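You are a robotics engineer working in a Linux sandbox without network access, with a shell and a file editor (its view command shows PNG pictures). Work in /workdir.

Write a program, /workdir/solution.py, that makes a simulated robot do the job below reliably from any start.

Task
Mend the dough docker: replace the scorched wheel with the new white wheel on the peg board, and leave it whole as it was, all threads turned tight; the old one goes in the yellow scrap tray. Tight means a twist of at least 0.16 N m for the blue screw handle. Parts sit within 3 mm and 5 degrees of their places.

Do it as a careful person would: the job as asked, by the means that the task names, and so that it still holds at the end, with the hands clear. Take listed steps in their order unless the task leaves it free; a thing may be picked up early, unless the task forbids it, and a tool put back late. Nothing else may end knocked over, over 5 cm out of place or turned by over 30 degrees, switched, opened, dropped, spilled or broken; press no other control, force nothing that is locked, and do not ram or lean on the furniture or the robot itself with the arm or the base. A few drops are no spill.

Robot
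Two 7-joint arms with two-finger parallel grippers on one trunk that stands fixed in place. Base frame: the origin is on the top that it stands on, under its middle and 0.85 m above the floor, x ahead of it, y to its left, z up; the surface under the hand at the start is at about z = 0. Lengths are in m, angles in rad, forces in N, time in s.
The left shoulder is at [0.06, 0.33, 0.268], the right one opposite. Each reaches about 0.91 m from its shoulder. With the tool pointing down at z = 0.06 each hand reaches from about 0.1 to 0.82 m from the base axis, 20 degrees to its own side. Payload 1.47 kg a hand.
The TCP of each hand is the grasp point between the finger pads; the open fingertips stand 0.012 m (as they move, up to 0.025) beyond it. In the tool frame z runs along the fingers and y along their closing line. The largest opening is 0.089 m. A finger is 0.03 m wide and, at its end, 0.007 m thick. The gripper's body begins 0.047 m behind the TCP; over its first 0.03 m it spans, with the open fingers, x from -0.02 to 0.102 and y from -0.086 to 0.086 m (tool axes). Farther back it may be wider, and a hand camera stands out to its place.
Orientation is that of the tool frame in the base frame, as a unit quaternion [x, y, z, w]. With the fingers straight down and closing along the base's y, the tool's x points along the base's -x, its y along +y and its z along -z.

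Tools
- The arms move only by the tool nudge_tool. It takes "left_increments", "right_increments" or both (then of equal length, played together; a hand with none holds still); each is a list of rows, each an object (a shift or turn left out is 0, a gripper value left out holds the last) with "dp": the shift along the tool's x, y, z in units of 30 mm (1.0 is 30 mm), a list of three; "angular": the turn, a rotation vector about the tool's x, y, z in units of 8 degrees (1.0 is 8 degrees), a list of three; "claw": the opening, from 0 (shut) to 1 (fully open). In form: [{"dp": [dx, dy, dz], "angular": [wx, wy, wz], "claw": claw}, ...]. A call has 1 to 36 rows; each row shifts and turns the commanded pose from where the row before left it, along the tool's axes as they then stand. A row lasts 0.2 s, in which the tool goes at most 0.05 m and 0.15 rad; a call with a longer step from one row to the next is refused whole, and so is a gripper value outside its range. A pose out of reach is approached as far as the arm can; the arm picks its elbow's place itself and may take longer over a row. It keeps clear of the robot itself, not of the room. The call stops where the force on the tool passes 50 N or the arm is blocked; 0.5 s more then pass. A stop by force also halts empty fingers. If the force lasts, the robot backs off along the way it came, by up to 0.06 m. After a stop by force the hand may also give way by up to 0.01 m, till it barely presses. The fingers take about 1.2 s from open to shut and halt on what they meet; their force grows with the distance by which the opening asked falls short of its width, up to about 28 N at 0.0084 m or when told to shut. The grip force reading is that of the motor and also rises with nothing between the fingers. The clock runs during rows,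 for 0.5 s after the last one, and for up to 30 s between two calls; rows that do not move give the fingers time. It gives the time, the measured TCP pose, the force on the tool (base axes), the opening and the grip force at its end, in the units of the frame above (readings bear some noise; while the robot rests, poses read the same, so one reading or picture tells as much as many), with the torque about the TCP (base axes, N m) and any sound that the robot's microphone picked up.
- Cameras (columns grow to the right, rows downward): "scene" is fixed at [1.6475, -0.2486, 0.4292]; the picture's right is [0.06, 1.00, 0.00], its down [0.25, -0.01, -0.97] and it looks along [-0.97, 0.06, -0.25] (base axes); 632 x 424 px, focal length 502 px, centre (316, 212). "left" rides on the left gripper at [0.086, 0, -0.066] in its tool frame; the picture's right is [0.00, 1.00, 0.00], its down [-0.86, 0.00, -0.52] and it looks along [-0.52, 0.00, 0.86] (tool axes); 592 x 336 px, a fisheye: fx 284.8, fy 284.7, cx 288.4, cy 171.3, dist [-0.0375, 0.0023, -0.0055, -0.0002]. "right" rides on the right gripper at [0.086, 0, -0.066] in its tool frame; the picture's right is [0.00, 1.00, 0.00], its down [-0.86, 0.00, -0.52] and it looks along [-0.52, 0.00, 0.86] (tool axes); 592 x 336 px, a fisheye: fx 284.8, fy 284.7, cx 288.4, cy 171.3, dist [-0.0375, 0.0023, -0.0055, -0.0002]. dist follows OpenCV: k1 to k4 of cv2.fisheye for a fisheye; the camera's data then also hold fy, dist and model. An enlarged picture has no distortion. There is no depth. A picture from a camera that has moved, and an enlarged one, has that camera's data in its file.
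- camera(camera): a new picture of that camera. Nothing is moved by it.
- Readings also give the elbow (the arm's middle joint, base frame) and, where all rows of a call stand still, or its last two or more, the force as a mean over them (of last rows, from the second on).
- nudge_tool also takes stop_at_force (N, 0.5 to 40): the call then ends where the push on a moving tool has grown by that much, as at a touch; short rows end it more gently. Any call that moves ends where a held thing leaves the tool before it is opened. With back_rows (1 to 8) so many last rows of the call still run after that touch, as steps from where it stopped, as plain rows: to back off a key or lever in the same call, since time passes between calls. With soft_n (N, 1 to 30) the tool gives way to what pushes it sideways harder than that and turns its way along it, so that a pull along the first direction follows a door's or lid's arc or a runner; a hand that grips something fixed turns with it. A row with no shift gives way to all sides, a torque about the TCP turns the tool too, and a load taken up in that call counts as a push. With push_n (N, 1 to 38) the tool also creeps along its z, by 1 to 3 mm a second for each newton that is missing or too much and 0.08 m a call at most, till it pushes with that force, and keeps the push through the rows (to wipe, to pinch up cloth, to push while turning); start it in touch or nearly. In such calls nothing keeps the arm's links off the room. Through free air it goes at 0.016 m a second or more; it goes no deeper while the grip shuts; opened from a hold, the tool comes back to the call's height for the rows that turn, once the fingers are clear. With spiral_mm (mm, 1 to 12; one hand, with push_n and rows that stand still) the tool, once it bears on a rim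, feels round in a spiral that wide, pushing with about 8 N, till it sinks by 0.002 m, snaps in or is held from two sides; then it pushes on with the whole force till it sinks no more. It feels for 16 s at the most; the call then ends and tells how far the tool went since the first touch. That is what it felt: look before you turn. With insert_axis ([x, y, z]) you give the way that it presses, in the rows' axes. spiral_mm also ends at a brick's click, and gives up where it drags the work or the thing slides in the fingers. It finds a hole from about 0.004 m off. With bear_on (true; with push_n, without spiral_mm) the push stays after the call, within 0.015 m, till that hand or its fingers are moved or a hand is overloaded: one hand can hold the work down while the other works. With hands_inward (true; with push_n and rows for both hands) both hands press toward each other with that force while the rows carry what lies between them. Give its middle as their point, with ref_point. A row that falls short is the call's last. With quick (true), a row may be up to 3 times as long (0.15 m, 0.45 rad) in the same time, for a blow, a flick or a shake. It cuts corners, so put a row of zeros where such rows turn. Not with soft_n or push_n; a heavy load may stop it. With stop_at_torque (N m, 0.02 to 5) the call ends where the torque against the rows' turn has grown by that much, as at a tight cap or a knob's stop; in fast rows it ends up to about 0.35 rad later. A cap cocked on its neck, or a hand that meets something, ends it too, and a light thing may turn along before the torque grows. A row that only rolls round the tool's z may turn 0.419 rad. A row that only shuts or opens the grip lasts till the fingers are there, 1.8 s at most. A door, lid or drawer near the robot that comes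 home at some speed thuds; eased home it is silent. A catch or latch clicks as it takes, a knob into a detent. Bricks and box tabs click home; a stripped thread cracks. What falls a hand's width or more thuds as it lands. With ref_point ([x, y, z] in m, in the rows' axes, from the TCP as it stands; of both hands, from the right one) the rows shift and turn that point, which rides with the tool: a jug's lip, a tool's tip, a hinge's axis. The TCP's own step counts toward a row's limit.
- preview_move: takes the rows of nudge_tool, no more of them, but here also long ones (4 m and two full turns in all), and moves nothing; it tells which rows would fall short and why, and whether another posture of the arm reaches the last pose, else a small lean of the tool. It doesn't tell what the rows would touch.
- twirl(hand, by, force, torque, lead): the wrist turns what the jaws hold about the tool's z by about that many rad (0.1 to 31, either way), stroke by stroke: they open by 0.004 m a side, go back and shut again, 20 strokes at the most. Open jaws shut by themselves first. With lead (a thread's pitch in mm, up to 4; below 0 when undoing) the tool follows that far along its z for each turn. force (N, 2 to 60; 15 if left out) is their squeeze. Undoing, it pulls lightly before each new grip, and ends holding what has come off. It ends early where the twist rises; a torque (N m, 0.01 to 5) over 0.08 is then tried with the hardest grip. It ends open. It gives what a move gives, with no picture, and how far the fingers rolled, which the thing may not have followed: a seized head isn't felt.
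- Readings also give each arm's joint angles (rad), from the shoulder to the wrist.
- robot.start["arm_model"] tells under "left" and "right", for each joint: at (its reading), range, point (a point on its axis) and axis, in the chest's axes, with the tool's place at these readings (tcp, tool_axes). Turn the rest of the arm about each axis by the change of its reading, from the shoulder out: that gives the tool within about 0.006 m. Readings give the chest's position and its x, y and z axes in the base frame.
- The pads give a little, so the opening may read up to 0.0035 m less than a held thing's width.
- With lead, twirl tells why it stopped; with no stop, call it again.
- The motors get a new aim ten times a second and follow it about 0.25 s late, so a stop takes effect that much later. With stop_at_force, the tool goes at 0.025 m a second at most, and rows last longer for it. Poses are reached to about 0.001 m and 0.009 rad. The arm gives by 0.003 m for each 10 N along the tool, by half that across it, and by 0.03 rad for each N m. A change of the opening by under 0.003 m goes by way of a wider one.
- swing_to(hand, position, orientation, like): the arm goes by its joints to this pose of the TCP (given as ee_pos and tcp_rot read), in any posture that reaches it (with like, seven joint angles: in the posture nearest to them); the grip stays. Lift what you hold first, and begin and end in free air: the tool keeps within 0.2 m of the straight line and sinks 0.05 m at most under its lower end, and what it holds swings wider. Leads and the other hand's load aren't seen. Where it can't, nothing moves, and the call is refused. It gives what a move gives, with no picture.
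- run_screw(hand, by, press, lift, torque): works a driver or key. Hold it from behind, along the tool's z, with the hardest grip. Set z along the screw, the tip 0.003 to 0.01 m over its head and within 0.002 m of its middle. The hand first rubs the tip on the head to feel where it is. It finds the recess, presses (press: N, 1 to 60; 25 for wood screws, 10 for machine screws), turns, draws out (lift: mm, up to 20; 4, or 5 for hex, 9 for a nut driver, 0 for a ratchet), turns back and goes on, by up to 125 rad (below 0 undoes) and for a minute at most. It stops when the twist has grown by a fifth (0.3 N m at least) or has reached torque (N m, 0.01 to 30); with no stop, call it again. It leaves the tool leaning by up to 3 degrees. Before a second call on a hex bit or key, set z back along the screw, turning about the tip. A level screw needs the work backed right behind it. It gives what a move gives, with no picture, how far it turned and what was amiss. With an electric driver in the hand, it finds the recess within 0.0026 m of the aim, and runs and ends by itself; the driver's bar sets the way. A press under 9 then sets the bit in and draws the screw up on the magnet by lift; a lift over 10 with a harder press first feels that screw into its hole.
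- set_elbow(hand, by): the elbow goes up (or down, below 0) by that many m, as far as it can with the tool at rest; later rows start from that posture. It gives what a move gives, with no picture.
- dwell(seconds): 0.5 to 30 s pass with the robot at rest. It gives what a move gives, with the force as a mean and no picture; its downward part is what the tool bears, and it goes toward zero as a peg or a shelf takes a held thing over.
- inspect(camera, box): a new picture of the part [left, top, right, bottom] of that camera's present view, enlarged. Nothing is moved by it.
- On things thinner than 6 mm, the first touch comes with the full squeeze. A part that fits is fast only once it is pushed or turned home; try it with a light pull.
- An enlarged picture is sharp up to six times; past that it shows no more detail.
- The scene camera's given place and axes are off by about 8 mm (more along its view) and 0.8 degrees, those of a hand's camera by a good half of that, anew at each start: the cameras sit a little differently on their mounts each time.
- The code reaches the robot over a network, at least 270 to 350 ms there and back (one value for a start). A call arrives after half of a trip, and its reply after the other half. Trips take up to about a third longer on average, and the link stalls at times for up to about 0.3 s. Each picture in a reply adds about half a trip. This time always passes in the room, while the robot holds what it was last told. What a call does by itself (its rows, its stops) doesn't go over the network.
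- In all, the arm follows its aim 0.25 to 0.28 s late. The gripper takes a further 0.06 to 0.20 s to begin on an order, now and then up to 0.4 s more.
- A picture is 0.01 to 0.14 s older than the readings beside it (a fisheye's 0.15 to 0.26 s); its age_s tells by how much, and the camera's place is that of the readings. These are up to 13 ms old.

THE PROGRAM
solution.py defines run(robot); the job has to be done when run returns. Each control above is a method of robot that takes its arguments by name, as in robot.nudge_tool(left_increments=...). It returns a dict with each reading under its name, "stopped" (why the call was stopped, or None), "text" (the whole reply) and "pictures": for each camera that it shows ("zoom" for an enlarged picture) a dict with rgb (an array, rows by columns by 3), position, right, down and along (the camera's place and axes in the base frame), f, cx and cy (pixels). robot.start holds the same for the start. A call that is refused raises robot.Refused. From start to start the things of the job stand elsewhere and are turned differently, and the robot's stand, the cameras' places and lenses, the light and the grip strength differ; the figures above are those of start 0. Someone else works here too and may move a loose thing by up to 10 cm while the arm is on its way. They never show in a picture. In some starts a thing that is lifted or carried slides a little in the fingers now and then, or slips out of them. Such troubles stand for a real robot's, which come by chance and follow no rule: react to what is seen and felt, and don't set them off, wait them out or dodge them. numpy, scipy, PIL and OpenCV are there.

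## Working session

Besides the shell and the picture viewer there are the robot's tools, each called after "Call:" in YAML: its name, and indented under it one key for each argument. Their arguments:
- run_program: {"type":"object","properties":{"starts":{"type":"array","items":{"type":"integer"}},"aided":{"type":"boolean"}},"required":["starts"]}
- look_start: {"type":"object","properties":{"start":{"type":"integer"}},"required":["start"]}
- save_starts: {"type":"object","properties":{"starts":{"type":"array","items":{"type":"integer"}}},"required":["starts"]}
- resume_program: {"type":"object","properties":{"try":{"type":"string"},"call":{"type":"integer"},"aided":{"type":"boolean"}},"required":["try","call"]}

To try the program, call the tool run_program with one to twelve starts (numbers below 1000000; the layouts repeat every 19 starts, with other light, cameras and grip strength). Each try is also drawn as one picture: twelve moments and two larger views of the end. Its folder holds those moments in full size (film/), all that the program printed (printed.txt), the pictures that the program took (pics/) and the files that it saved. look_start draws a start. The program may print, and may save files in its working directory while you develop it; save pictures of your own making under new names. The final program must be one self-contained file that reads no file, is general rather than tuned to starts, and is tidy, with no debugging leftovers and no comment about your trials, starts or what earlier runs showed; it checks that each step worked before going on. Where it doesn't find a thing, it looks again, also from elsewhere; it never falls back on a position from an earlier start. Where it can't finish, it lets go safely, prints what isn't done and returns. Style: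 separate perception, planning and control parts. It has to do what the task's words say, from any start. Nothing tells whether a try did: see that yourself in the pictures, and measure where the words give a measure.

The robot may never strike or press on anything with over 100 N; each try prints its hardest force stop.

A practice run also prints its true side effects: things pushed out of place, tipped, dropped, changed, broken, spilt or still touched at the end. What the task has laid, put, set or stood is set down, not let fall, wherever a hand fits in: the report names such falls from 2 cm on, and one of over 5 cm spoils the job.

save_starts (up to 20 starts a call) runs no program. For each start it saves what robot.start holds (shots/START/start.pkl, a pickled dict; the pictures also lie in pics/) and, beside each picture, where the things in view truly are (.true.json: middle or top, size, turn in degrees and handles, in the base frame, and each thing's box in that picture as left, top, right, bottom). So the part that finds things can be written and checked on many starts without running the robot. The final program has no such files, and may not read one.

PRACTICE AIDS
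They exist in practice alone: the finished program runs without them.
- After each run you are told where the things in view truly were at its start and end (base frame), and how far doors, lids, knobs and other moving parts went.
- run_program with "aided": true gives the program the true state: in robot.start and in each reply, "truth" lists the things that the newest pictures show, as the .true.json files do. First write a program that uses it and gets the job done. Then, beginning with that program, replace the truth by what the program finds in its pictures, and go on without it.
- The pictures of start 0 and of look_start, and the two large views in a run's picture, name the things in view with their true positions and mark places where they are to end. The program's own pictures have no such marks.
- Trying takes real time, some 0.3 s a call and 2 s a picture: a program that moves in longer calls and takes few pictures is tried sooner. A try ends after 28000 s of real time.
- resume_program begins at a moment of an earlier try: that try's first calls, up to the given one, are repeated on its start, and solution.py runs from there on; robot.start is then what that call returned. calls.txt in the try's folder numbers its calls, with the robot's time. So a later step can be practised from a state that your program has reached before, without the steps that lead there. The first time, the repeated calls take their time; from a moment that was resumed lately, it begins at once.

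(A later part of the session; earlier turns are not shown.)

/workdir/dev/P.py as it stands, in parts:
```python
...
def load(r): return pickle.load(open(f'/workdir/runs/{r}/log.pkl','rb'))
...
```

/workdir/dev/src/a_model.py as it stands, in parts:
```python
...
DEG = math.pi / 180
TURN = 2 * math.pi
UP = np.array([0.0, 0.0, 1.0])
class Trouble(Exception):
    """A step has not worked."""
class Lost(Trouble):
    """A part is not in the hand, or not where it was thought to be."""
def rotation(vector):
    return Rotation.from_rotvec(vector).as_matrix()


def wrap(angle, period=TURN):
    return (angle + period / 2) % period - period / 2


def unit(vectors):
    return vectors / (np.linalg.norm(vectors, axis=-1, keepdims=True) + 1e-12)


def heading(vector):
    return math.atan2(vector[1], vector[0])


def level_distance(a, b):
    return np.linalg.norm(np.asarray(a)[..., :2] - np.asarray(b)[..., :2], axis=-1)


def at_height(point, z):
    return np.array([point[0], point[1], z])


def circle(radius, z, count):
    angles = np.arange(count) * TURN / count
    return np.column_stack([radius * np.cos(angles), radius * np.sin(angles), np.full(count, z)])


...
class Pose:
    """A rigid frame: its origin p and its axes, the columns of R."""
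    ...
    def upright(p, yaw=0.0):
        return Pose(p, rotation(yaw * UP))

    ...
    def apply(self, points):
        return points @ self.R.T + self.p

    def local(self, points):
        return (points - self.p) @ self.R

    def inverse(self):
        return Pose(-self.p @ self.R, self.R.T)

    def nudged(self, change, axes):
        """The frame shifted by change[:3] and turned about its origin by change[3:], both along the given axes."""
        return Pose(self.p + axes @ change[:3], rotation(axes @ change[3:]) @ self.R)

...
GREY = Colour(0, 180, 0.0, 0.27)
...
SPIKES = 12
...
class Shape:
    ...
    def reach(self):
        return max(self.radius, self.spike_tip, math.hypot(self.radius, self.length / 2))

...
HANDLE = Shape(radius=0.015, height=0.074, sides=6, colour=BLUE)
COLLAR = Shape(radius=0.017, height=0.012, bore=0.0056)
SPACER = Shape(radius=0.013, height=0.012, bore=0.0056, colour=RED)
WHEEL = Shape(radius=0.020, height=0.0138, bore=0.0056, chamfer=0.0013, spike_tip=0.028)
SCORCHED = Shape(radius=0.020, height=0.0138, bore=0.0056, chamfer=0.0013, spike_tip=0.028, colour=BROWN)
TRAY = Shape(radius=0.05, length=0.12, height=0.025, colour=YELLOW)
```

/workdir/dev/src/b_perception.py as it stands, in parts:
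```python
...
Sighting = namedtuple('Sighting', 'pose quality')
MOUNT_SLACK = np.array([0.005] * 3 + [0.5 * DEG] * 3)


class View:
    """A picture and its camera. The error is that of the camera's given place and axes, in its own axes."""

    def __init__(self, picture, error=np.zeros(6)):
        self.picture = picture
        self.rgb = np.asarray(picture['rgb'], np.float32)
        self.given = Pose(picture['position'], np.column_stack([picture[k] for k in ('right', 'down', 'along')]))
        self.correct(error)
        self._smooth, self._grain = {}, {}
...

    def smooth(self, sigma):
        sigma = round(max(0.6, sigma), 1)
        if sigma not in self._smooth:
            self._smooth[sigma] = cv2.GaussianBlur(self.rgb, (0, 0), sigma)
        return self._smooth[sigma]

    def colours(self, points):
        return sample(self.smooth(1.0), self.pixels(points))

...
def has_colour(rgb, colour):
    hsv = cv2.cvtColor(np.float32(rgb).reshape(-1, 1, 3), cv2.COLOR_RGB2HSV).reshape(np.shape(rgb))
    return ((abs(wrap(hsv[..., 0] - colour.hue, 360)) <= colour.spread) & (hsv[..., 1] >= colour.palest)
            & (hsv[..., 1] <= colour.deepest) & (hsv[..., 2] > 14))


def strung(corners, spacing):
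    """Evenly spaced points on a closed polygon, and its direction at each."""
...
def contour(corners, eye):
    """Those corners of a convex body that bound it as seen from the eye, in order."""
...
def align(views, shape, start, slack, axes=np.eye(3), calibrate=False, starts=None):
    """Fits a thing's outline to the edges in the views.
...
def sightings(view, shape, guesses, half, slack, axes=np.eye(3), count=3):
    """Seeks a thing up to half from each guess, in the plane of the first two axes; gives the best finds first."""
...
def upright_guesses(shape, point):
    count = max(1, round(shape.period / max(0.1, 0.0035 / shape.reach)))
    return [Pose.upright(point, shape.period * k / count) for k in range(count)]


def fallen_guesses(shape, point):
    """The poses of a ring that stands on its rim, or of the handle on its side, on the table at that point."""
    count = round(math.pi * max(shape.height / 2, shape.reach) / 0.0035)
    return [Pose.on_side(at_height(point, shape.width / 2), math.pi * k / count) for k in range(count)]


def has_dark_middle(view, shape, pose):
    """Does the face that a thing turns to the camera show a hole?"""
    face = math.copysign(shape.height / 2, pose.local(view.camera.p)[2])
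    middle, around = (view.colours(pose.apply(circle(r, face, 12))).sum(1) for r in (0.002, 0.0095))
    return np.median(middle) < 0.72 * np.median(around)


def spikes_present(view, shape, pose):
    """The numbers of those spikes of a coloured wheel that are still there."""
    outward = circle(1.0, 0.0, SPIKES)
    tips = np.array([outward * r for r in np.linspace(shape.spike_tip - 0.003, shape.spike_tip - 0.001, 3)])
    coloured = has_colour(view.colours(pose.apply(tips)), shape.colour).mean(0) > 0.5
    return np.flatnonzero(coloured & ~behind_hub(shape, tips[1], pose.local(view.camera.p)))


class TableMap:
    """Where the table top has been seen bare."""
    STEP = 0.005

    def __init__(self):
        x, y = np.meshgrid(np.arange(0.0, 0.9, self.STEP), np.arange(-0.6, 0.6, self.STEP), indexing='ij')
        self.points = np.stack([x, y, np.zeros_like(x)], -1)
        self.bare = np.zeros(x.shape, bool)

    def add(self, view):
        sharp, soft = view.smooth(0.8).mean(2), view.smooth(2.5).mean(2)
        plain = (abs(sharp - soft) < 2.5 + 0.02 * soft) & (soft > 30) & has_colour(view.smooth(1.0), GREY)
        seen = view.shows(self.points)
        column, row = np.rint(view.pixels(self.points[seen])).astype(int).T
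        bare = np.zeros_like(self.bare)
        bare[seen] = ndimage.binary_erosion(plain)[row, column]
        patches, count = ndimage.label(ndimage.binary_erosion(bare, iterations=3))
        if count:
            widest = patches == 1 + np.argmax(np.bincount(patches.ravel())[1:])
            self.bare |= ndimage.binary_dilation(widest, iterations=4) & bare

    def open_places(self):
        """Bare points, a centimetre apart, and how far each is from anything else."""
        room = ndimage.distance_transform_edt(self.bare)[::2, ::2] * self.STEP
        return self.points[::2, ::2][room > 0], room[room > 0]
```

View /workdir/tmp/m.png

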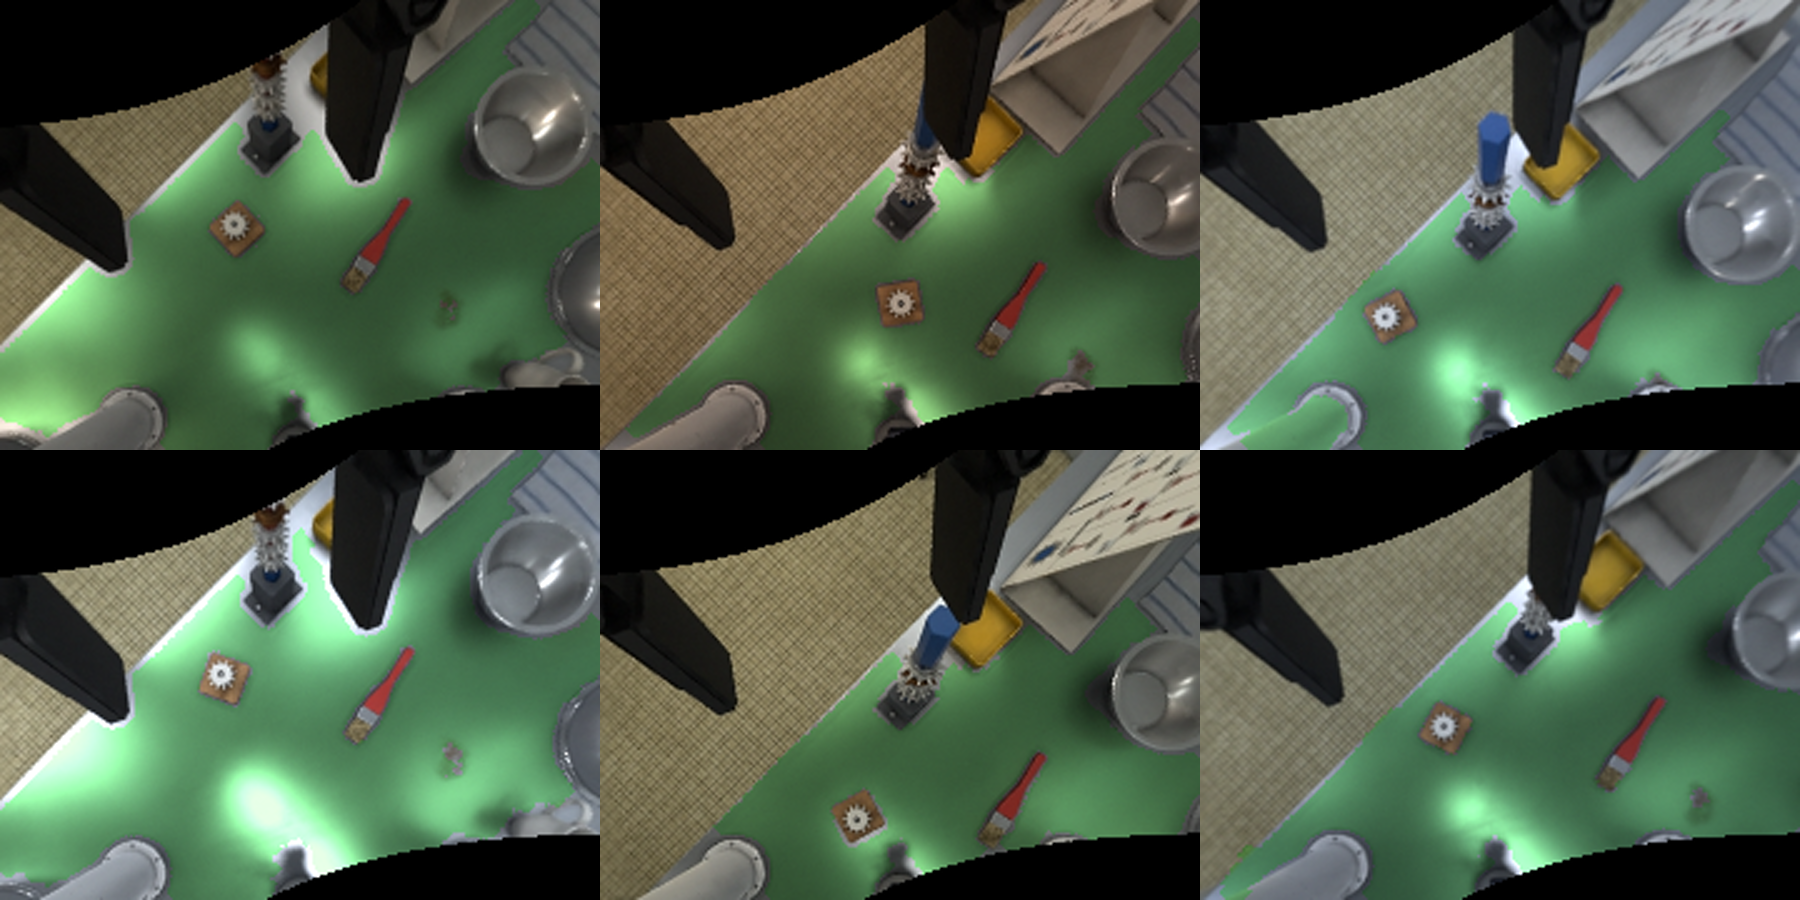

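```bash
cd /workdir/dev; cat >> src/a_model.py <<'E'

# The docker stands upright in its holder. The stack is listed from the top, as far down as the fingers reach.
HANDLE_HEIGHT = 0.2665
STUD_TOP = 0.243
STACK = ((COLLAR, 0.221), (WHEEL, 0.2081), (SPACER, 0.1952), (WHEEL, 0.1823))
THREAD_PITCH = 0.00125
THREAD_TURNS = 5.5
PEG_HEIGHT = 0.027
TRAY_FLOOR = 0.004


@dataclass(eq=False)
class Part:
    """A part of the docker: where it was last seen or put, and its seat on the spindle."""
    name: str
    shape: Shape
    pose: Pose
    seat: Pose = None
    loose: bool = False
    spikes: np.ndarray = field(default_factory=lambda: np.arange(SPIKES))

    @property
    def fallen(self):
        return self.pose.tilt > 45 * DEG


@dataclass(frozen=True, eq=False)
class Stance:
    """A pose of the tool with a level closing line. At pitch 0 it points down; more pitch lowers the camera's side."""
    p: np.ndarray
    yaw: float
    pitch: float = 0.0

    @staticmethod
    def of(pose):
        return Stance(pose.p, wrap(heading(pose.R[:, 1]) - TURN / 4), math.atan2(-pose.R[2, 0], -pose.R[2, 2]))

    @staticmethod
    def holding(point, in_tool, yaw, pitch=0.0):
        """The stance that brings a point of the tool's frame to the given point."""
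        return Stance(point - Stance(point, yaw, pitch).pose.R @ in_tool, yaw, pitch)

    @property
    def pose(self):
        return Pose(self.p, rotation(self.yaw * UP) @ rotation([0, math.pi - self.pitch, 0]))

    def raised(self, by):
        return Stance(self.p + by * UP, self.yaw, self.pitch)

    def toward(self, other, share):
        return Stance(self.p + share * (other.p - self.p), self.yaw + share * (other.yaw - self.yaw),
                      self.pitch + share * (other.pitch - self.pitch))


WIDEST = 0.089
PAD = 0.015


def fingertip(opening):
    """How far the fingertips stand beyond the TCP: they swing on links as they close."""
    return math.sqrt(0.055 ** 2 - (opening / 2 - 0.009) ** 2) - 0.03


def box_points(*sides):
    return np.array(list(itertools.product(*[np.linspace(a, b, 2 + int((b - a) / 0.025)) for a, b in sides])))


def finger_points(opening):
    tip, inside = fingertip(opening), opening / 2
    steps = ((tip - 0.016, tip, 0.008), (tip - 0.034, tip - 0.016, 0.016), (-0.047, tip - 0.034, 0.036))
    finger = np.vstack([box_points((-PAD, PAD), (inside, inside + thick), (back, front))
                        for back, front, thick in steps])
    return np.vstack([finger, finger * [1, -1, 1]])


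BODY_POINTS = np.vstack([box_points((-0.02, 0.102), (-0.086, 0.086), (-0.077, -0.047)),
                         box_points((-0.042, 0.05), (-0.07, 0.07), (-0.16, -0.09)),
                         box_points((0.07, 0.125), (-0.04, 0.04), (-0.13, -0.08)),
                         circle(0.055, -0.19, 12), circle(0.055, -0.24, 12), circle(0.055, -0.29, 12)])
E
python3 - <<'E'
b=open('/workdir/dev/src/b_perception.py').read()
i=b.index('class View:'); j=b.index('    def smooth(')
b=b[:i]+'''class Camera:
    """A lens at a given pose. The error is that of the given pose: three shifts and three turns in its own axes."""

    def __init__(self, picture, error, given=None):
        self.lens = picture
        self.size = np.array(np.shape(picture['rgb'])[1::-1])
        axes = np.column_stack([picture[k] for k in ('right', 'down', 'along')])
        self.given = given or Pose(picture['position'], axes)
        self.correct(error)

    def correct(self, error):
        self.error = error
        self.camera = self.given.nudged(error, self.given.R)

    def pixels(self, points):
        lens = self.lens
        x, y, z = np.moveaxis(self.camera.local(points), -1, 0)
        if lens.get('model') == 'fisheye':
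            off_axis = np.hypot(x, y) + 1e-12
            angle = np.minimum(np.arctan2(off_axis, z), 1.35)
            scale = angle * np.polyval([*lens['dist'][::-1], 1.0], angle ** 2) / off_axis
        else:
            scale = 1 / np.maximum(z, 1e-6)
        return np.stack([lens['cx'] + lens['f'] * x * scale, lens['cy'] + lens.get('fy', lens['f']) * y * scale], -1)

    def shows(self, points, margin=3):
        uv = self.pixels(points)
        ahead = unit(self.camera.local(points))[..., 2] > math.cos(62 * DEG)
        return ahead & np.all((uv > margin) & (uv < self.size - margin), axis=-1)

    def density(self, point):
        """Pixels to the metre at that point."""
        across = unit(np.cross(point - self.camera.p, self.camera.R[:, 1]))
        return np.linalg.norm(self.pixels(point + 0.001 * across) - self.pixels(point)) / 0.001

    def box_round(self, shape, pose, margin):
        """A square of the picture that holds the thing and a margin round it."""
        uv = self.pixels(pose.apply(np.vstack([shape.corners, circle(shape.reach, 0.0, 12)])))
        half = int(np.clip(np.ptp(uv, axis=0).max() / 2 + margin * self.density(pose.p), 30, self.size.min() // 2))
        middle = np.clip((uv.min(0) + uv.max(0)) / 2, half, self.size - half).astype(int)
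        return [int(v) for v in (*(middle - half), *(middle + half))]


class View(Camera):
    """A picture with its camera."""

    def __init__(self, picture, error):
        super().__init__(picture, error)
        self.rgb = np.asarray(picture['rgb'], np.float32)
        self._smooth, self._grain = {}, {}

'''+b[j:]
i=b.index('def has_dark_middle'); j=b.index('def spikes_present')
b=b[:i]+'''def shows_hole(view, shape, pose):
    """Has the face that a thing turns to the camera a hole in its middle?"""
    face = math.copysign(shape.height / 2, pose.local(view.camera.p)[2])
    middle, around = (view.colours(pose.apply(circle(r, face, 12))).sum(1) for r in (0.002, 0.0095))
    return abs(np.log((np.median(middle) + 5) / (np.median(around) + 5))) > 0.2


def like_before(pose, before):
    """The same pose of a thing that looks alike from both ends, with its axis the way that it pointed before."""
    return pose if pose.R[:, 2] @ before.R[:, 2] >= 0 else flipped(pose)


def flipped(pose):
    return Pose(pose.p, pose.R @ rotation([math.pi, 0, 0]))


def see_upright(view, shape, point, half, height_slack=0.002):
    """Things of that shape that stand or lie flat about as high as the point and up to half from it."""
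    slack = [0.004, 0.004, height_slack, 0, 0, 0.1 * bool(shape.period)]
    return sightings(view, shape, upright_guesses(shape, point), half, slack)


def see_fallen(view, shape, point, half):
    return sightings(view, shape, fallen_guesses(shape, point), half, [0.004, 0.004, 0.002, 0, 0, 0.1])


def see_near(view, shape, pose, half=0.004, depth=0.003):
    """The thing close to a pose, or a sighting of no quality."""
    sight = unit(pose.p - view.camera.p)
    across = unit(np.cross(sight, view.camera.R[:, 1]))
    axes = np.column_stack([across, np.cross(sight, across), sight])
    turns = [rotation(pose.R[:, 2] * shape.period * k / 6) for k in (range(-3, 3) if shape.period else [0])]
    guesses = [Pose(pose.p + sight * d, turn @ pose.R) for turn in turns
               for d in np.linspace(-depth, depth, 1 + 2 * round(depth / 0.003))]
    found = sightings(view, shape, guesses, half, [0.003] * 3 + [0.03] * 3, axes, count=2)
    return found[0] if found else Sighting(pose, 0.0)


def see_in_hand(view, shape, tool, expected):
    """The pose, in the tool's frame, of a thing between the pads, where it can only slide and swing."""
    sight = unit(expected.p - tool.local(view.camera.p))
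    axes = tool.R @ np.column_stack([np.cross([0, 1, 0], sight), [0, 1, 0], sight])
    best = Sighting(tool @ expected, 0.0)
    for slide, swing in ((0.003, 0), (0.012, 4)):
        guesses = [best.pose.nudged(np.array([0, 0, d, 0, k * 0.003 / shape.reach, 0]), axes)
                   for d in np.arange(-slide, slide + 0.001, 0.003) for k in np.arange(-swing, swing + 0.1, 0.5)]
        found = sightings(view, shape, guesses, slide, [0.003, 0.001, 0.003, 0.02, 0.05, 0.02], axes, count=2)
        if found and found[0].quality > CLEAR:
            return Sighting(tool.inverse() @ found[0].pose, found[0].quality)
    return Sighting(tool.inverse() @ found[0].pose, found[0].quality) if found else Sighting(expected, 0.0)


def calibrated(views, shape, pose, slack):
    """Fits the error of the views' camera, and the thing's pose within the slack, from a rough pose."""
    seen = [see_near(view, shape, pose, half=0.02, depth=0.021) for view in views]
    kept = [(view, found.pose) for view, found in zip(views, seen) if found.quality > FAIR]
    if len(kept) < 0.7 * len(views):
        return Sighting(pose, 0.0), views[0].error
    first = kept[0][1].yaw if slack[5] else pose.yaw
    starts = [Pose.upright(found.p, first + wrap(found.yaw - first, shape.period)) for _, found in kept]
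    views = [view for view, _ in kept]
    return align(views, shape, Pose.upright(pose.p, first), slack, calibrate=True, starts=starts), views[0].error


'''+b[j:]
b=b.replace("MOUNT_SLACK =","FAIR, CLEAR = 0.45, 0.6\nMOUNT_SLACK =")
b=b.replace('''    def add(self, view):
        sharp, soft = view.smooth(0.8).mean(2), view.smooth(2.5).mean(2)
        plain = (abs(sharp - soft) < 2.5 + 0.02 * soft) & (soft > 30) & has_colour(view.smooth(1.0), GREY)
        seen = view.shows(self.points)
        column, row = np.rint(view.pixels(self.points[seen])).astype(int).T
        bare = np.zeros_like(self.bare)
        bare[seen] = ndimage.binary_erosion(plain)[row, column]
''','''    def add(self, view):
        bare = looks_bare(view, self.points)
''')
b=b.replace('''class TableMap:''','''def looks_bare(view, points):
    """Which of these points of the table the picture shows as plain steel."""
    sharp, soft = view.smooth(0.8).mean(2), view.smooth(2.5).mean(2)
    plain = (abs(sharp - soft) < 2.5 + 0.02 * soft) & (soft > 30) & has_colour(view.smooth(1.0), GREY)
    bare = view.shows(points)
    column, row = np.rint(view.pixels(points[bare])).astype(int).T
    bare[bare.copy()] = ndimage.binary_erosion(plain)[row, column]
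    return bare


class TableMap:''')
b=b.replace('''    def open_places(self):''','''    def block(self, point, radius):
        self.bare &= level_distance(self.points, point) > radius

    def open_places(self):''')
open('/workdir/dev/src/b_perception.py','w').write(b)
E
cat > src/c_planning.py <<'E'


# ======================================================================================================================
# Planning: where a hand is to be, and which way it gets there
# ======================================================================================================================

Load = namedtuple('Load', 'part pose')
HOVER = 0.075
SWING_HEIGHT = 0.43


class Linkage:
    """The joints of one arm."""

    def __init__(self, model, chest):
        self.at, self.limits = np.array(model['at']), np.array(model['range'])
        self.points, self.axes = chest.apply(np.array(model['point'])), unit(np.array(model['axis']) @ chest.R.T)
        self.tool = chest @ Pose(model['tcp'], np.array(model['tool_axes']).T)
        self.shoulder = self.points[0]
        self.sense = math.copysign(1, -self.axes[0, 2])

    def forward(self, joints):
        """The tool's pose, and a point on each joint's axis with that axis."""
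        moved, points, axes = Pose.upright([0, 0, 0]), [], []
        for point, axis, turn in zip(self.points, self.axes, rotation(self.axes * (joints - self.at)[:, None])):
            points.append(moved.apply(point))
            axes.append(moved.R @ axis)
            moved = moved @ Pose(point - turn @ point, turn)
        return moved @ self.tool, np.array(points), np.array(axes)

    def bearing(self, point):
        return heading(point - self.shoulder)

    def twist(self, stance):
        """The last joint's angle in that stance, with the elbow up."""
        return wrap(self.sense * (stance.yaw - self.bearing(stance.p)) + math.pi)

    def yaw_for(self, point, twist):
        return self.bearing(point) + self.sense * (twist - math.pi)

    def solve(self, stance):
        """The joint angles for a stance with the elbow up, or None where it is out of easy reach."""
        goal, moving = stance.pose, [0, 1, 3, 4, 5, 6]
        joints = np.array([-self.sense * self.bearing(stance.p), 0.2, 0, 1.3, 0, 1.1, self.twist(stance)])
        for _ in range(25):
            tool, points, axes = self.forward(joints)
            miss = np.concatenate([goal.p - tool.p, 0.3 * Rotation.from_matrix(goal.R @ tool.R.T).as_rotvec()])
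            if np.linalg.norm(miss) < 0.001:
                easy = self.margins(joints).min() > 0.1 and joints[3] > 0.72
                return joints if easy else None
            slopes = np.hstack([np.cross(axes, tool.p - points), 0.3 * axes])[moving]
            change = np.linalg.solve(slopes @ slopes.T + 1e-4 * np.eye(6), slopes @ miss)
            joints[moving] += change / max(1.0, abs(change).max() / 0.4)
        return None

    def margins(self, joints):
        return np.minimum(joints - self.limits[:, 0], self.limits[:, 1] - joints)

    def forearm(self, joints):
        elbow, wrist = self.forward(joints)[1][[3, 5]]
        return np.linspace(elbow, wrist, 8)


class Scene:
    """What is known to stand on the table."""

    def __init__(self, shoulders):
        self.table = TableMap()
        self.robot = [(0.0, 0.0, 0.06, 0.6)] + [(*shoulder[:2], 0.075, 0.33) for shoulder in shoulders]
        self.docker = self.tray = self.board = None
        self.parts = []

    def posts(self, but=None):
        """Everything as upright cylinders: x, y, radius and top."""
        posts = list(self.robot)
        if self.docker is not None:
            tiers = [(0.057, 0.012), (0.036, 0.095), (0.029, 0.215), (0.017, STUD_TOP)]
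            posts += [(*self.docker[:2], radius, top) for radius, top in tiers]
        if self.board is not None:
            posts += [(*self.board[:2], 0.052, 0.012), (*self.board[:2], 0.011, 0.032)]
        if self.tray is not None:
            rim = strung(contour(TRAY.corners, 10 * UP), 0.02)[0]
            posts += [(x, y, 0.004, TRAY.height) for x, y, _ in self.tray.apply(rim)]
        for part in self.parts:
            if part is not but and (part.loose or part.shape is HANDLE):
                corners = part.pose.apply(part.shape.corners)
                radius = max(part.shape.reach, level_distance(corners, part.pose.p).max())
                posts.append((*part.pose.p[:2], radius, corners[:, 2].max()))
        return np.array(posts)

    def in_tray(self, point):
        x, y, _ = self.tray.local(point)
        return abs(x) < TRAY.length / 2 and abs(y) < TRAY.radius


def gap(points, posts):
    """The least distance from the points to the posts; below 0 inside one."""
    aside = level_distance(points[:, None], posts[:, :2]) - posts[:, 2]
    above = points[:, None, 2] - posts[:, 3]
    outside = np.hypot(np.maximum(aside, 0), np.maximum(above, 0))
    return float(np.where(outside > 0, outside, np.maximum(aside, above)).min())


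def load_points(load):
    shape = load.part.shape
    return load.pose.apply(np.vstack([shape.corners[::3], circle(shape.reach, 0.0, 12)]))


def lowest_point(stance, opening, load):
    return stance.pose.apply(np.vstack([finger_points(opening), load_points(load)]))[:, 2].min()


def grip_opening(part):
    """How wide the jaws are opened to pass over a part."""
    return 2 * part.shape.reach + 0.016


def firm_on_spikes(part, yaw):
    """Do jaws at that yaw meet a wheel's spikes equally far out on both sides, and opposite each other?"""
    tips = circle(part.shape.spike_tip, 0.0, SPIKES)[part.spikes] @ rotation((part.pose.yaw - yaw) * UP).T
    spans = [tips[side * tips[:, 1] > part.shape.width / 2 - 0.001, 0] for side in (1, -1)]
    return all(map(len, spans)) and min(map(max, spans)) - max(map(min, spans)) > -0.001


def level_pitch(load):
    """The pitch at which a held part is upright; of a ring's two faces either may be up."""
    x, _, z = -load.pose.R[:, 2]
    pitch = math.atan2(x, z)
    return pitch if load.part.shape is HANDLE else wrap(pitch + 35 * DEG, math.pi) - 35 * DEG


class Planner:
    """Chooses stances and routes for one arm."""

    def __init__(self, linkage, scene):
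        self.linkage, self.scene = linkage, scene

    def choose(self, options, opening, twist, part=None, lift=HOVER):
        """The cheapest of the (stance, cost) options that is in reach and has room, also from above; or None.

        The part is the one to be gripped or let go. The twist is that of the wrist now: less turning is better.
        """
        posts, fingers, ranked = self.scene.posts(but=part), finger_points(opening), []
        for stance, cost in options:
            pose, turned = stance.pose, self.linkage.twist(stance)
            body = pose.apply(BODY_POINTS)
            on_docker = self.scene.docker is not None and level_distance(stance.p, self.scene.docker) < 0.02
            room = 1.0 if on_docker else min(gap(body, posts), body[:, 2].min())
            if room > 0.004 and abs(turned) < 145 * DEG:
                finger_room = 1.0 if on_docker else gap(pose.apply(fingers), posts)
                cost += 40 * max(0, 0.03 - room) + 100 * max(0, 0.008 - finger_room)
                ranked.append((cost + 0.1 * abs(turned - twist) + 0.5 * max(0, abs(turned) - 2), stance))
        for _, stance in sorted(ranked, key=lambda option: option[0]):
            joints = self.linkage.solve(stance)
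            if joints is not None and self.linkage.solve(stance.raised(lift)) is not None:
                forearm = self.linkage.forearm(joints)
                if min(gap(forearm, posts[len(self.scene.robot):]), forearm[:, 2].min()) > 0.065:
                    return stance
        return None

    def outlook(self, point, distance, twist, opening=WIDEST, avoid=None):
        """A stance from which the camera sees the point about that far beyond the fingers; not near the yaw avoid."""
        options = [(Stance.holding(point, [ahead, 0, distance + back], yaw, pitch),
                    2 * abs(pitch) + 8 * back + 8 * abs(ahead + 0.02 * (distance > 0.2)))
                   for yaw in np.arange(0, TURN, 30 * DEG) for pitch in np.array([0, 20, -20]) * DEG
                   for back in (0, 0.08) for ahead in (0, -0.4 * distance)
                   if avoid is None or abs(wrap(yaw - avoid)) > 80 * DEG]
        posts, fingers = self.scene.posts(), finger_points(opening)
        options = [option for option in options if gap(option[0].pose.apply(fingers), posts) > 0.03]
        return self.choose(options, opening, twist, lift=0.0)

    def grasp(self, part, twist, lean=0.0):
        """A stance in which the jaws shut on the part as it is now; lean is the pitch liked best."""
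        shape, pose = part.shape, part.pose
        tip, options = fingertip(shape.width), []
        if part.fallen:
            handle, axis = shape is HANDLE, pose.R[:, 2]
            point = pose.p + axis * max(0, shape.height / 2 - 0.02)
            for yaw in heading(-axis) + np.array([0] if handle else [0, math.pi]):
                for pitch, cost in ((30, 0), (-52, 1)) if handle else ((15, 0), (0, 0.3), (-20, 1), (-40, 2)):
                    pitch *= DEG
                    overlap = min(0.009, (point[2] - 0.002 - PAD * abs(math.sin(pitch))) / math.cos(pitch))
                    options.append((Stance.holding(point, [0, 0, tip - max(0.002, overlap)], yaw, pitch), cost))
            return self.choose(options, grip_opening(part), twist, part)
        depth = 0.012 - shape.height / 2 if shape is HANDLE else 0.002 - shape.height / 2 + tip
        step = shape.period if shape is HANDLE else 15 * DEG
        for k, yaw in enumerate(pose.yaw + np.arange(0, TURN - 0.01, step)):
            awkward = 0 if not shape.spike_tip else 0.6 * (k % 2 == 0) + 3 * (not firm_on_spikes(part, yaw))
            for pitch in np.array([0, 15, -15, -30] if part.loose else [0, 15]) * DEG:
                point, beyond = (pose.p - depth * UP, 0.0) if shape is HANDLE else (pose.p, depth)
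                options.append((Stance.holding(point, [0, 0, beyond], yaw, pitch), awkward + 5 * abs(pitch - lean)))
        return self.choose(options, grip_opening(part), twist, part, HOVER if part.loose else 0.09)

    def setting(self, load, point, twist, yaws=None, slant=0.0):
        """A stance that holds the load upright at the point; with slant, a ring may be that much askew."""
        level = level_pitch(load)
        pitches = {float(np.clip(level + extra, -62 * DEG, 40 * DEG)) for extra in (0, slant / 2, slant, -slant)}
        options = []
        for pitch in (pitch for pitch in pitches if abs(pitch - level) <= max(slant, 4 * DEG) + 0.01):
            for yaw in np.arange(0, TURN, 15 * DEG) if yaws is None else yaws:
                stance = Stance.holding(point, load.pose.p, yaw, pitch)
                sunk = max(0.0, -lowest_point(stance, load.part.shape.width, load))
                options.append((stance.raised(sunk), 5 * abs(pitch - level)))
        return self.choose(options, grip_opening(load.part), twist, load.part)

    def seating(self, load, twist):
        """The stance that holds the load in its seat, a wheel with its spikes in line with the others."""
        part, yaws = load.part, None
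        if part.shape.spike_tip:
            held_yaw = (Stance(np.zeros(3), 0.0, level_pitch(load)).pose @ load.pose).yaw
            yaws = part.seat.yaw - held_yaw + np.arange(SPIKES) * part.shape.period
        return self.setting(load, part.seat.p, twist, yaws)

    def parking(self, load, twist, taker):
        """A free place on the table for the load, in reach of the taker's arm too, and the stance that puts it there."""
        scene, part = self.scene, load.part
        places, room = scene.table.open_places()
        tall = part.shape is HANDLE
        spare = np.minimum(room - 0.045, level_distance(places, scene.docker) - (0.2 if tall else 0.15))
        others = [(other.pose.p, 0.15 if tall or other.shape is HANDLE else 0.085)
                  for other in scene.parts if other.loose and other is not part]
        others += [(scene.board, 0.11), (scene.tray.p, 0.14)] + [(post, 0.22) for post in scene.robot]
        for point, distance in others:
            spare = np.minimum(spare, level_distance(places, point) - distance)
        stretch = np.maximum(0, level_distance(places, taker.shoulder) - 0.55)
        costs = level_distance(places, scene.docker) - 0.8 * np.minimum(room, 0.1) + 2 * stretch - 8 * spare.clip(None, 0)
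        for _ in range(25):
            place = at_height(places[costs.argmin()], part.shape.height / 2)
            stance = self.setting(load, place, twist, slant=0.0 if tall else 40 * DEG * (abs(level_pitch(load)) > 0.6))
            if stance and room[costs.argmin()] > 0.03:
                return place, stance
            costs[level_distance(places, place) < 0.04] = np.inf
        raise Trouble(f'there is no free place for the {part.name}')

    def unwrapped(self, start, twist, goal):
        """The goal with the yaw that the wrist comes to without passing its end."""
        swing = wrap(self.linkage.bearing(goal.p) - self.linkage.bearing(start.p))
        rough = start.yaw + swing + self.linkage.sense * (self.linkage.twist(goal) - twist)
        return Stance(goal.p, rough + wrap(goal.yaw - rough), goal.pitch)

    def route(self, start, goal, opening, load):
        """The shortest way, as stances, that keeps the hand and its load off everything known."""
        posts = self.scene.posts(but=load and load.part)
        hand = np.vstack([BODY_POINTS, finger_points(opening)] + ([load_points(load)] if load else []))

        def room(stance):
            points = stance.pose.apply(hand)
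            return min(gap(points, posts), points[:, 2].min())

        def narrowest(stances):
            legs = [(a, b, 1 + int(np.linalg.norm(b.p - a.p) / 0.02 + turn_between(a, b) / 0.2))
                    for a, b in zip(stances, stances[1:])]
            return min(room(a.toward(b, (k + 1) / count)) for a, b, count in legs for k in range(count))

        def lifted(share, z):
            between = start.toward(goal, share)
            return between.raised(z - between.p[2])

        heights = [z for z in (start.p[2], goal.p[2], 0.16, 0.23, 0.3, 0.36, 0.42) if z >= min(start.p[2], goal.p[2])]
        routes = [[start, goal]] + [[start, lifted(up, z), lifted(down, z), goal]
                                    for z in heights for up in (0, 0.3, 0.5) for down in (1, 0.7, 0.5)]
        routes.sort(key=lambda stances: sum(np.linalg.norm(b.p - a.p) for a, b in zip(stances, stances[1:])))
        enough, best = min(0.03, room(start), room(goal)) - 0.002, (-1.0, None)
        for stances in routes:
            clear = narrowest(stances)
            if clear > best[0] and all(self.in_reach(stance) for stance in stances[1:-1]):
                best = (clear, stances)
                if clear >= enough:
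                    break
        if best[0] < min(0.005, enough):
            raise Trouble('there is no free way for the hand')
        return best[1][1:]

    def in_reach(self, stance):
        """Can the arm reach the stance, leaving aside how the wrist is twisted?"""
        return any(self.linkage.solve(Stance(stance.p, stance.yaw + turn, stance.pitch)) is not None
                   for turn in (0, 0.3, -0.3))

    def perch(self, point):
        """A stance high up and toward the point, where the arm can change its posture freely."""
        away = at_height(point - self.linkage.shoulder, 0.0)
        p = at_height(self.linkage.shoulder + unit(away) * np.clip(np.linalg.norm(away), 0.3, 0.53), SWING_HEIGHT)
        return Stance(p, self.linkage.yaw_for(p, -90 * DEG))

    def rest(self):
        """A stance beside the work, out of the other arm's way."""
        p = at_height(self.linkage.shoulder + [0.2, math.copysign(0.03, self.linkage.shoulder[1]), 0], SWING_HEIGHT)
        return Stance(p, self.linkage.yaw_for(p, -125 * DEG))


def turn_between(a, b):
    return math.hypot(b.yaw - a.yaw, b.pitch - a.pitch)
E
cat > src/d_control.py <<'E'


# ======================================================================================================================
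# Control: one arm, its jaws and its camera
# ======================================================================================================================

SHIFT_UNIT, TURN_UNIT, MOST_ROWS = 0.03, 8 * DEG, 36
STILL = [{}, {}]


class Arm:
    """Every move starts from the measured pose, so a call that ends early leaves no error behind."""

    def __init__(self, robot, name):
        self.robot, self.name = robot, name
        self.load = None
        self.read(robot.start)
        self.lens = robot.start['pictures'][name]
        self.camera_error = np.zeros(6)
        self.mount = self.pose.inverse() @ Camera(self.lens, self.camera_error).given

    def read(self, reply):
        def reading(key):
            return np.array(reply[f'{self.name}_{key}'])

        self.pose = Pose(reading('ee_pos'), Rotation.from_quat(reading('tcp_rot')).as_matrix())
        self.stance = Stance.of(self.pose)
        self.joints, self.opening = reading('joint angles'), float(reading('gripper_width'))
        self.force = reading('mean force' if f'{self.name}_mean force' in reply else 'contact_force')
        self.torque = reading('torque')
        if self.load and (self.opening < 0.55 * self.load.part.shape.width or 'left the tool' in str(reply['stopped'])):
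            part, self.load = self.load.part, None
            part.pose = Pose.upright(at_height(self.pose.p, part.shape.height / 2))
            raise Lost(f'the {part.name} slipped out of the {self.name} hand')

    @property
    def twist(self):
        return self.joints[6]

    def play(self, rows, **stops):
        """Runs the rows; tells whether one of the stops that were asked for ended them."""
        for first in range(0, len(rows), MOST_ROWS):
            reply = self.robot.nudge_tool(**{f'{self.name}_increments': rows[first:first + MOST_ROWS]}, **stops)
            self.read(reply)
            if reply['stopped'] and (not stops or 'passed its limit' in reply['stopped']):
                raise Trouble(f'the {self.name} hand was stopped')
            if reply['stopped'] or any('out of reach' in key for key in reply):
                return bool(reply['stopped'])
        return False

    def rows(self, poses):
        """The rows that take the tool from where it is through the poses."""
        steps = [a.inverse() @ b for a, b in zip([self.pose] + poses, poses)]
        return [{'dp': (step.p / SHIFT_UNIT).tolist(),
                 'angular': (Rotation.from_matrix(step.R).as_rotvec() / TURN_UNIT).tolist()} for step in steps]

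    def glide(self, stances, step):
        """Rows along straight legs through the stances, with a pause at each corner."""
        poses = []
        for a, b in zip([self.stance] + stances, stances):
            count = math.ceil(max(np.linalg.norm(b.p - a.p) / step, turn_between(a, b) / 0.13))
            poses += [a.toward(b, (k + 1) / count).pose for k in range(count)] + [b.pose] * (b is not stances[-1])
        return self.rows(poses or [stances[-1].pose])

    def nearest(self, stance):
        return Stance(stance.p, self.stance.yaw + wrap(stance.yaw - self.stance.yaw), stance.pitch)

    def is_at(self, stance, tolerance):
        return (np.linalg.norm(stance.p - self.pose.p) < tolerance
                and turn_between(self.stance, self.nearest(stance)) < 0.006 + 4 * tolerance)

    def follow(self, stances, step=0.035):
        self.play(self.glide(stances, step) + STILL)

    def settle(self, stance, tolerance=0.0006):
        """Goes straight to a stance close by and takes out what the arm's give leaves of the way."""
        for attempt in range(4):
            if self.is_at(stance, tolerance):
                return
            self.follow([self.stance.toward(self.nearest(stance), 0.8 if attempt else 1.0)], 0.02)
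        if not self.is_at(stance, 0.003):
            raise Trouble(f'the {self.name} hand does not come to its place')

    def feel(self, stance, force, step):
        """Goes straight to a stance, step by step; tells whether a touch stopped the hand."""
        return self.play(self.glide([self.nearest(stance)], step), stop_at_force=force)

    def rise(self, by, step=0.025):
        self.follow([self.stance.raised(by)], step)

    def pull(self):
        """The mean downward force on the resting tool."""
        self.play(STILL * 2)
        return -self.force[2]

    @staticmethod
    def jaws(opening):
        return [{'claw': float(np.clip(opening / WIDEST, 0, 1))}]

    @staticmethod
    def roll(turn, rise=0.0, step=0.4):
        """Rows that turn the upright tool anticlockwise, as seen from above, while it rises."""
        count = max(1, math.ceil(abs(turn) / step))
        return [{'dp': [0, 0, -rise / count / SHIFT_UNIT], 'angular': [0, 0, -turn / count / TURN_UNIT]}] * count

    def open(self, opening):
        self.load = None
        if abs(self.opening - opening) > 0.002:
            self.play(self.jaws(opening))

    def grip(self, part):
        """Shuts the jaws on the part, where it was seen."""
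        self.play(self.jaws(0))
        narrowest = 2 * part.shape.radius if part.shape is SCORCHED else part.shape.width
        if not narrowest - 0.004 < self.opening < 2 * part.shape.reach + 0.002:
            raise Trouble(f'the jaws did not shut on the {part.name}')
        self.hold(part)

    def hold(self, part):
        held = self.pose.inverse() @ part.pose
        self.load = Load(part, Pose(held.p * [1, 0, 1], held.R))

    def swing(self, stance, joints):
        self.read(self.robot.swing_to(hand=self.name, position=stance.p.tolist(), like=joints.tolist(),
                                      orientation=Rotation.from_matrix(stance.pose.R).as_quat().tolist()))

    def view(self):
        return View(self.robot.camera(camera=self.name)['pictures'][self.name], self.camera_error)

    def close_view(self, shape, pose, margin=0.008):
        box = Camera(self.lens, self.camera_error, self.pose @ self.mount).box_round(shape, pose, margin)
        return View(self.robot.inspect(camera=self.name, box=box)['pictures']['zoom'], self.camera_error)

    def tool_in(self, view):
        """The tool's pose at the moment of a picture."""
        return view.given @ self.mount.inverse()
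E
```

```text
(no output)
```

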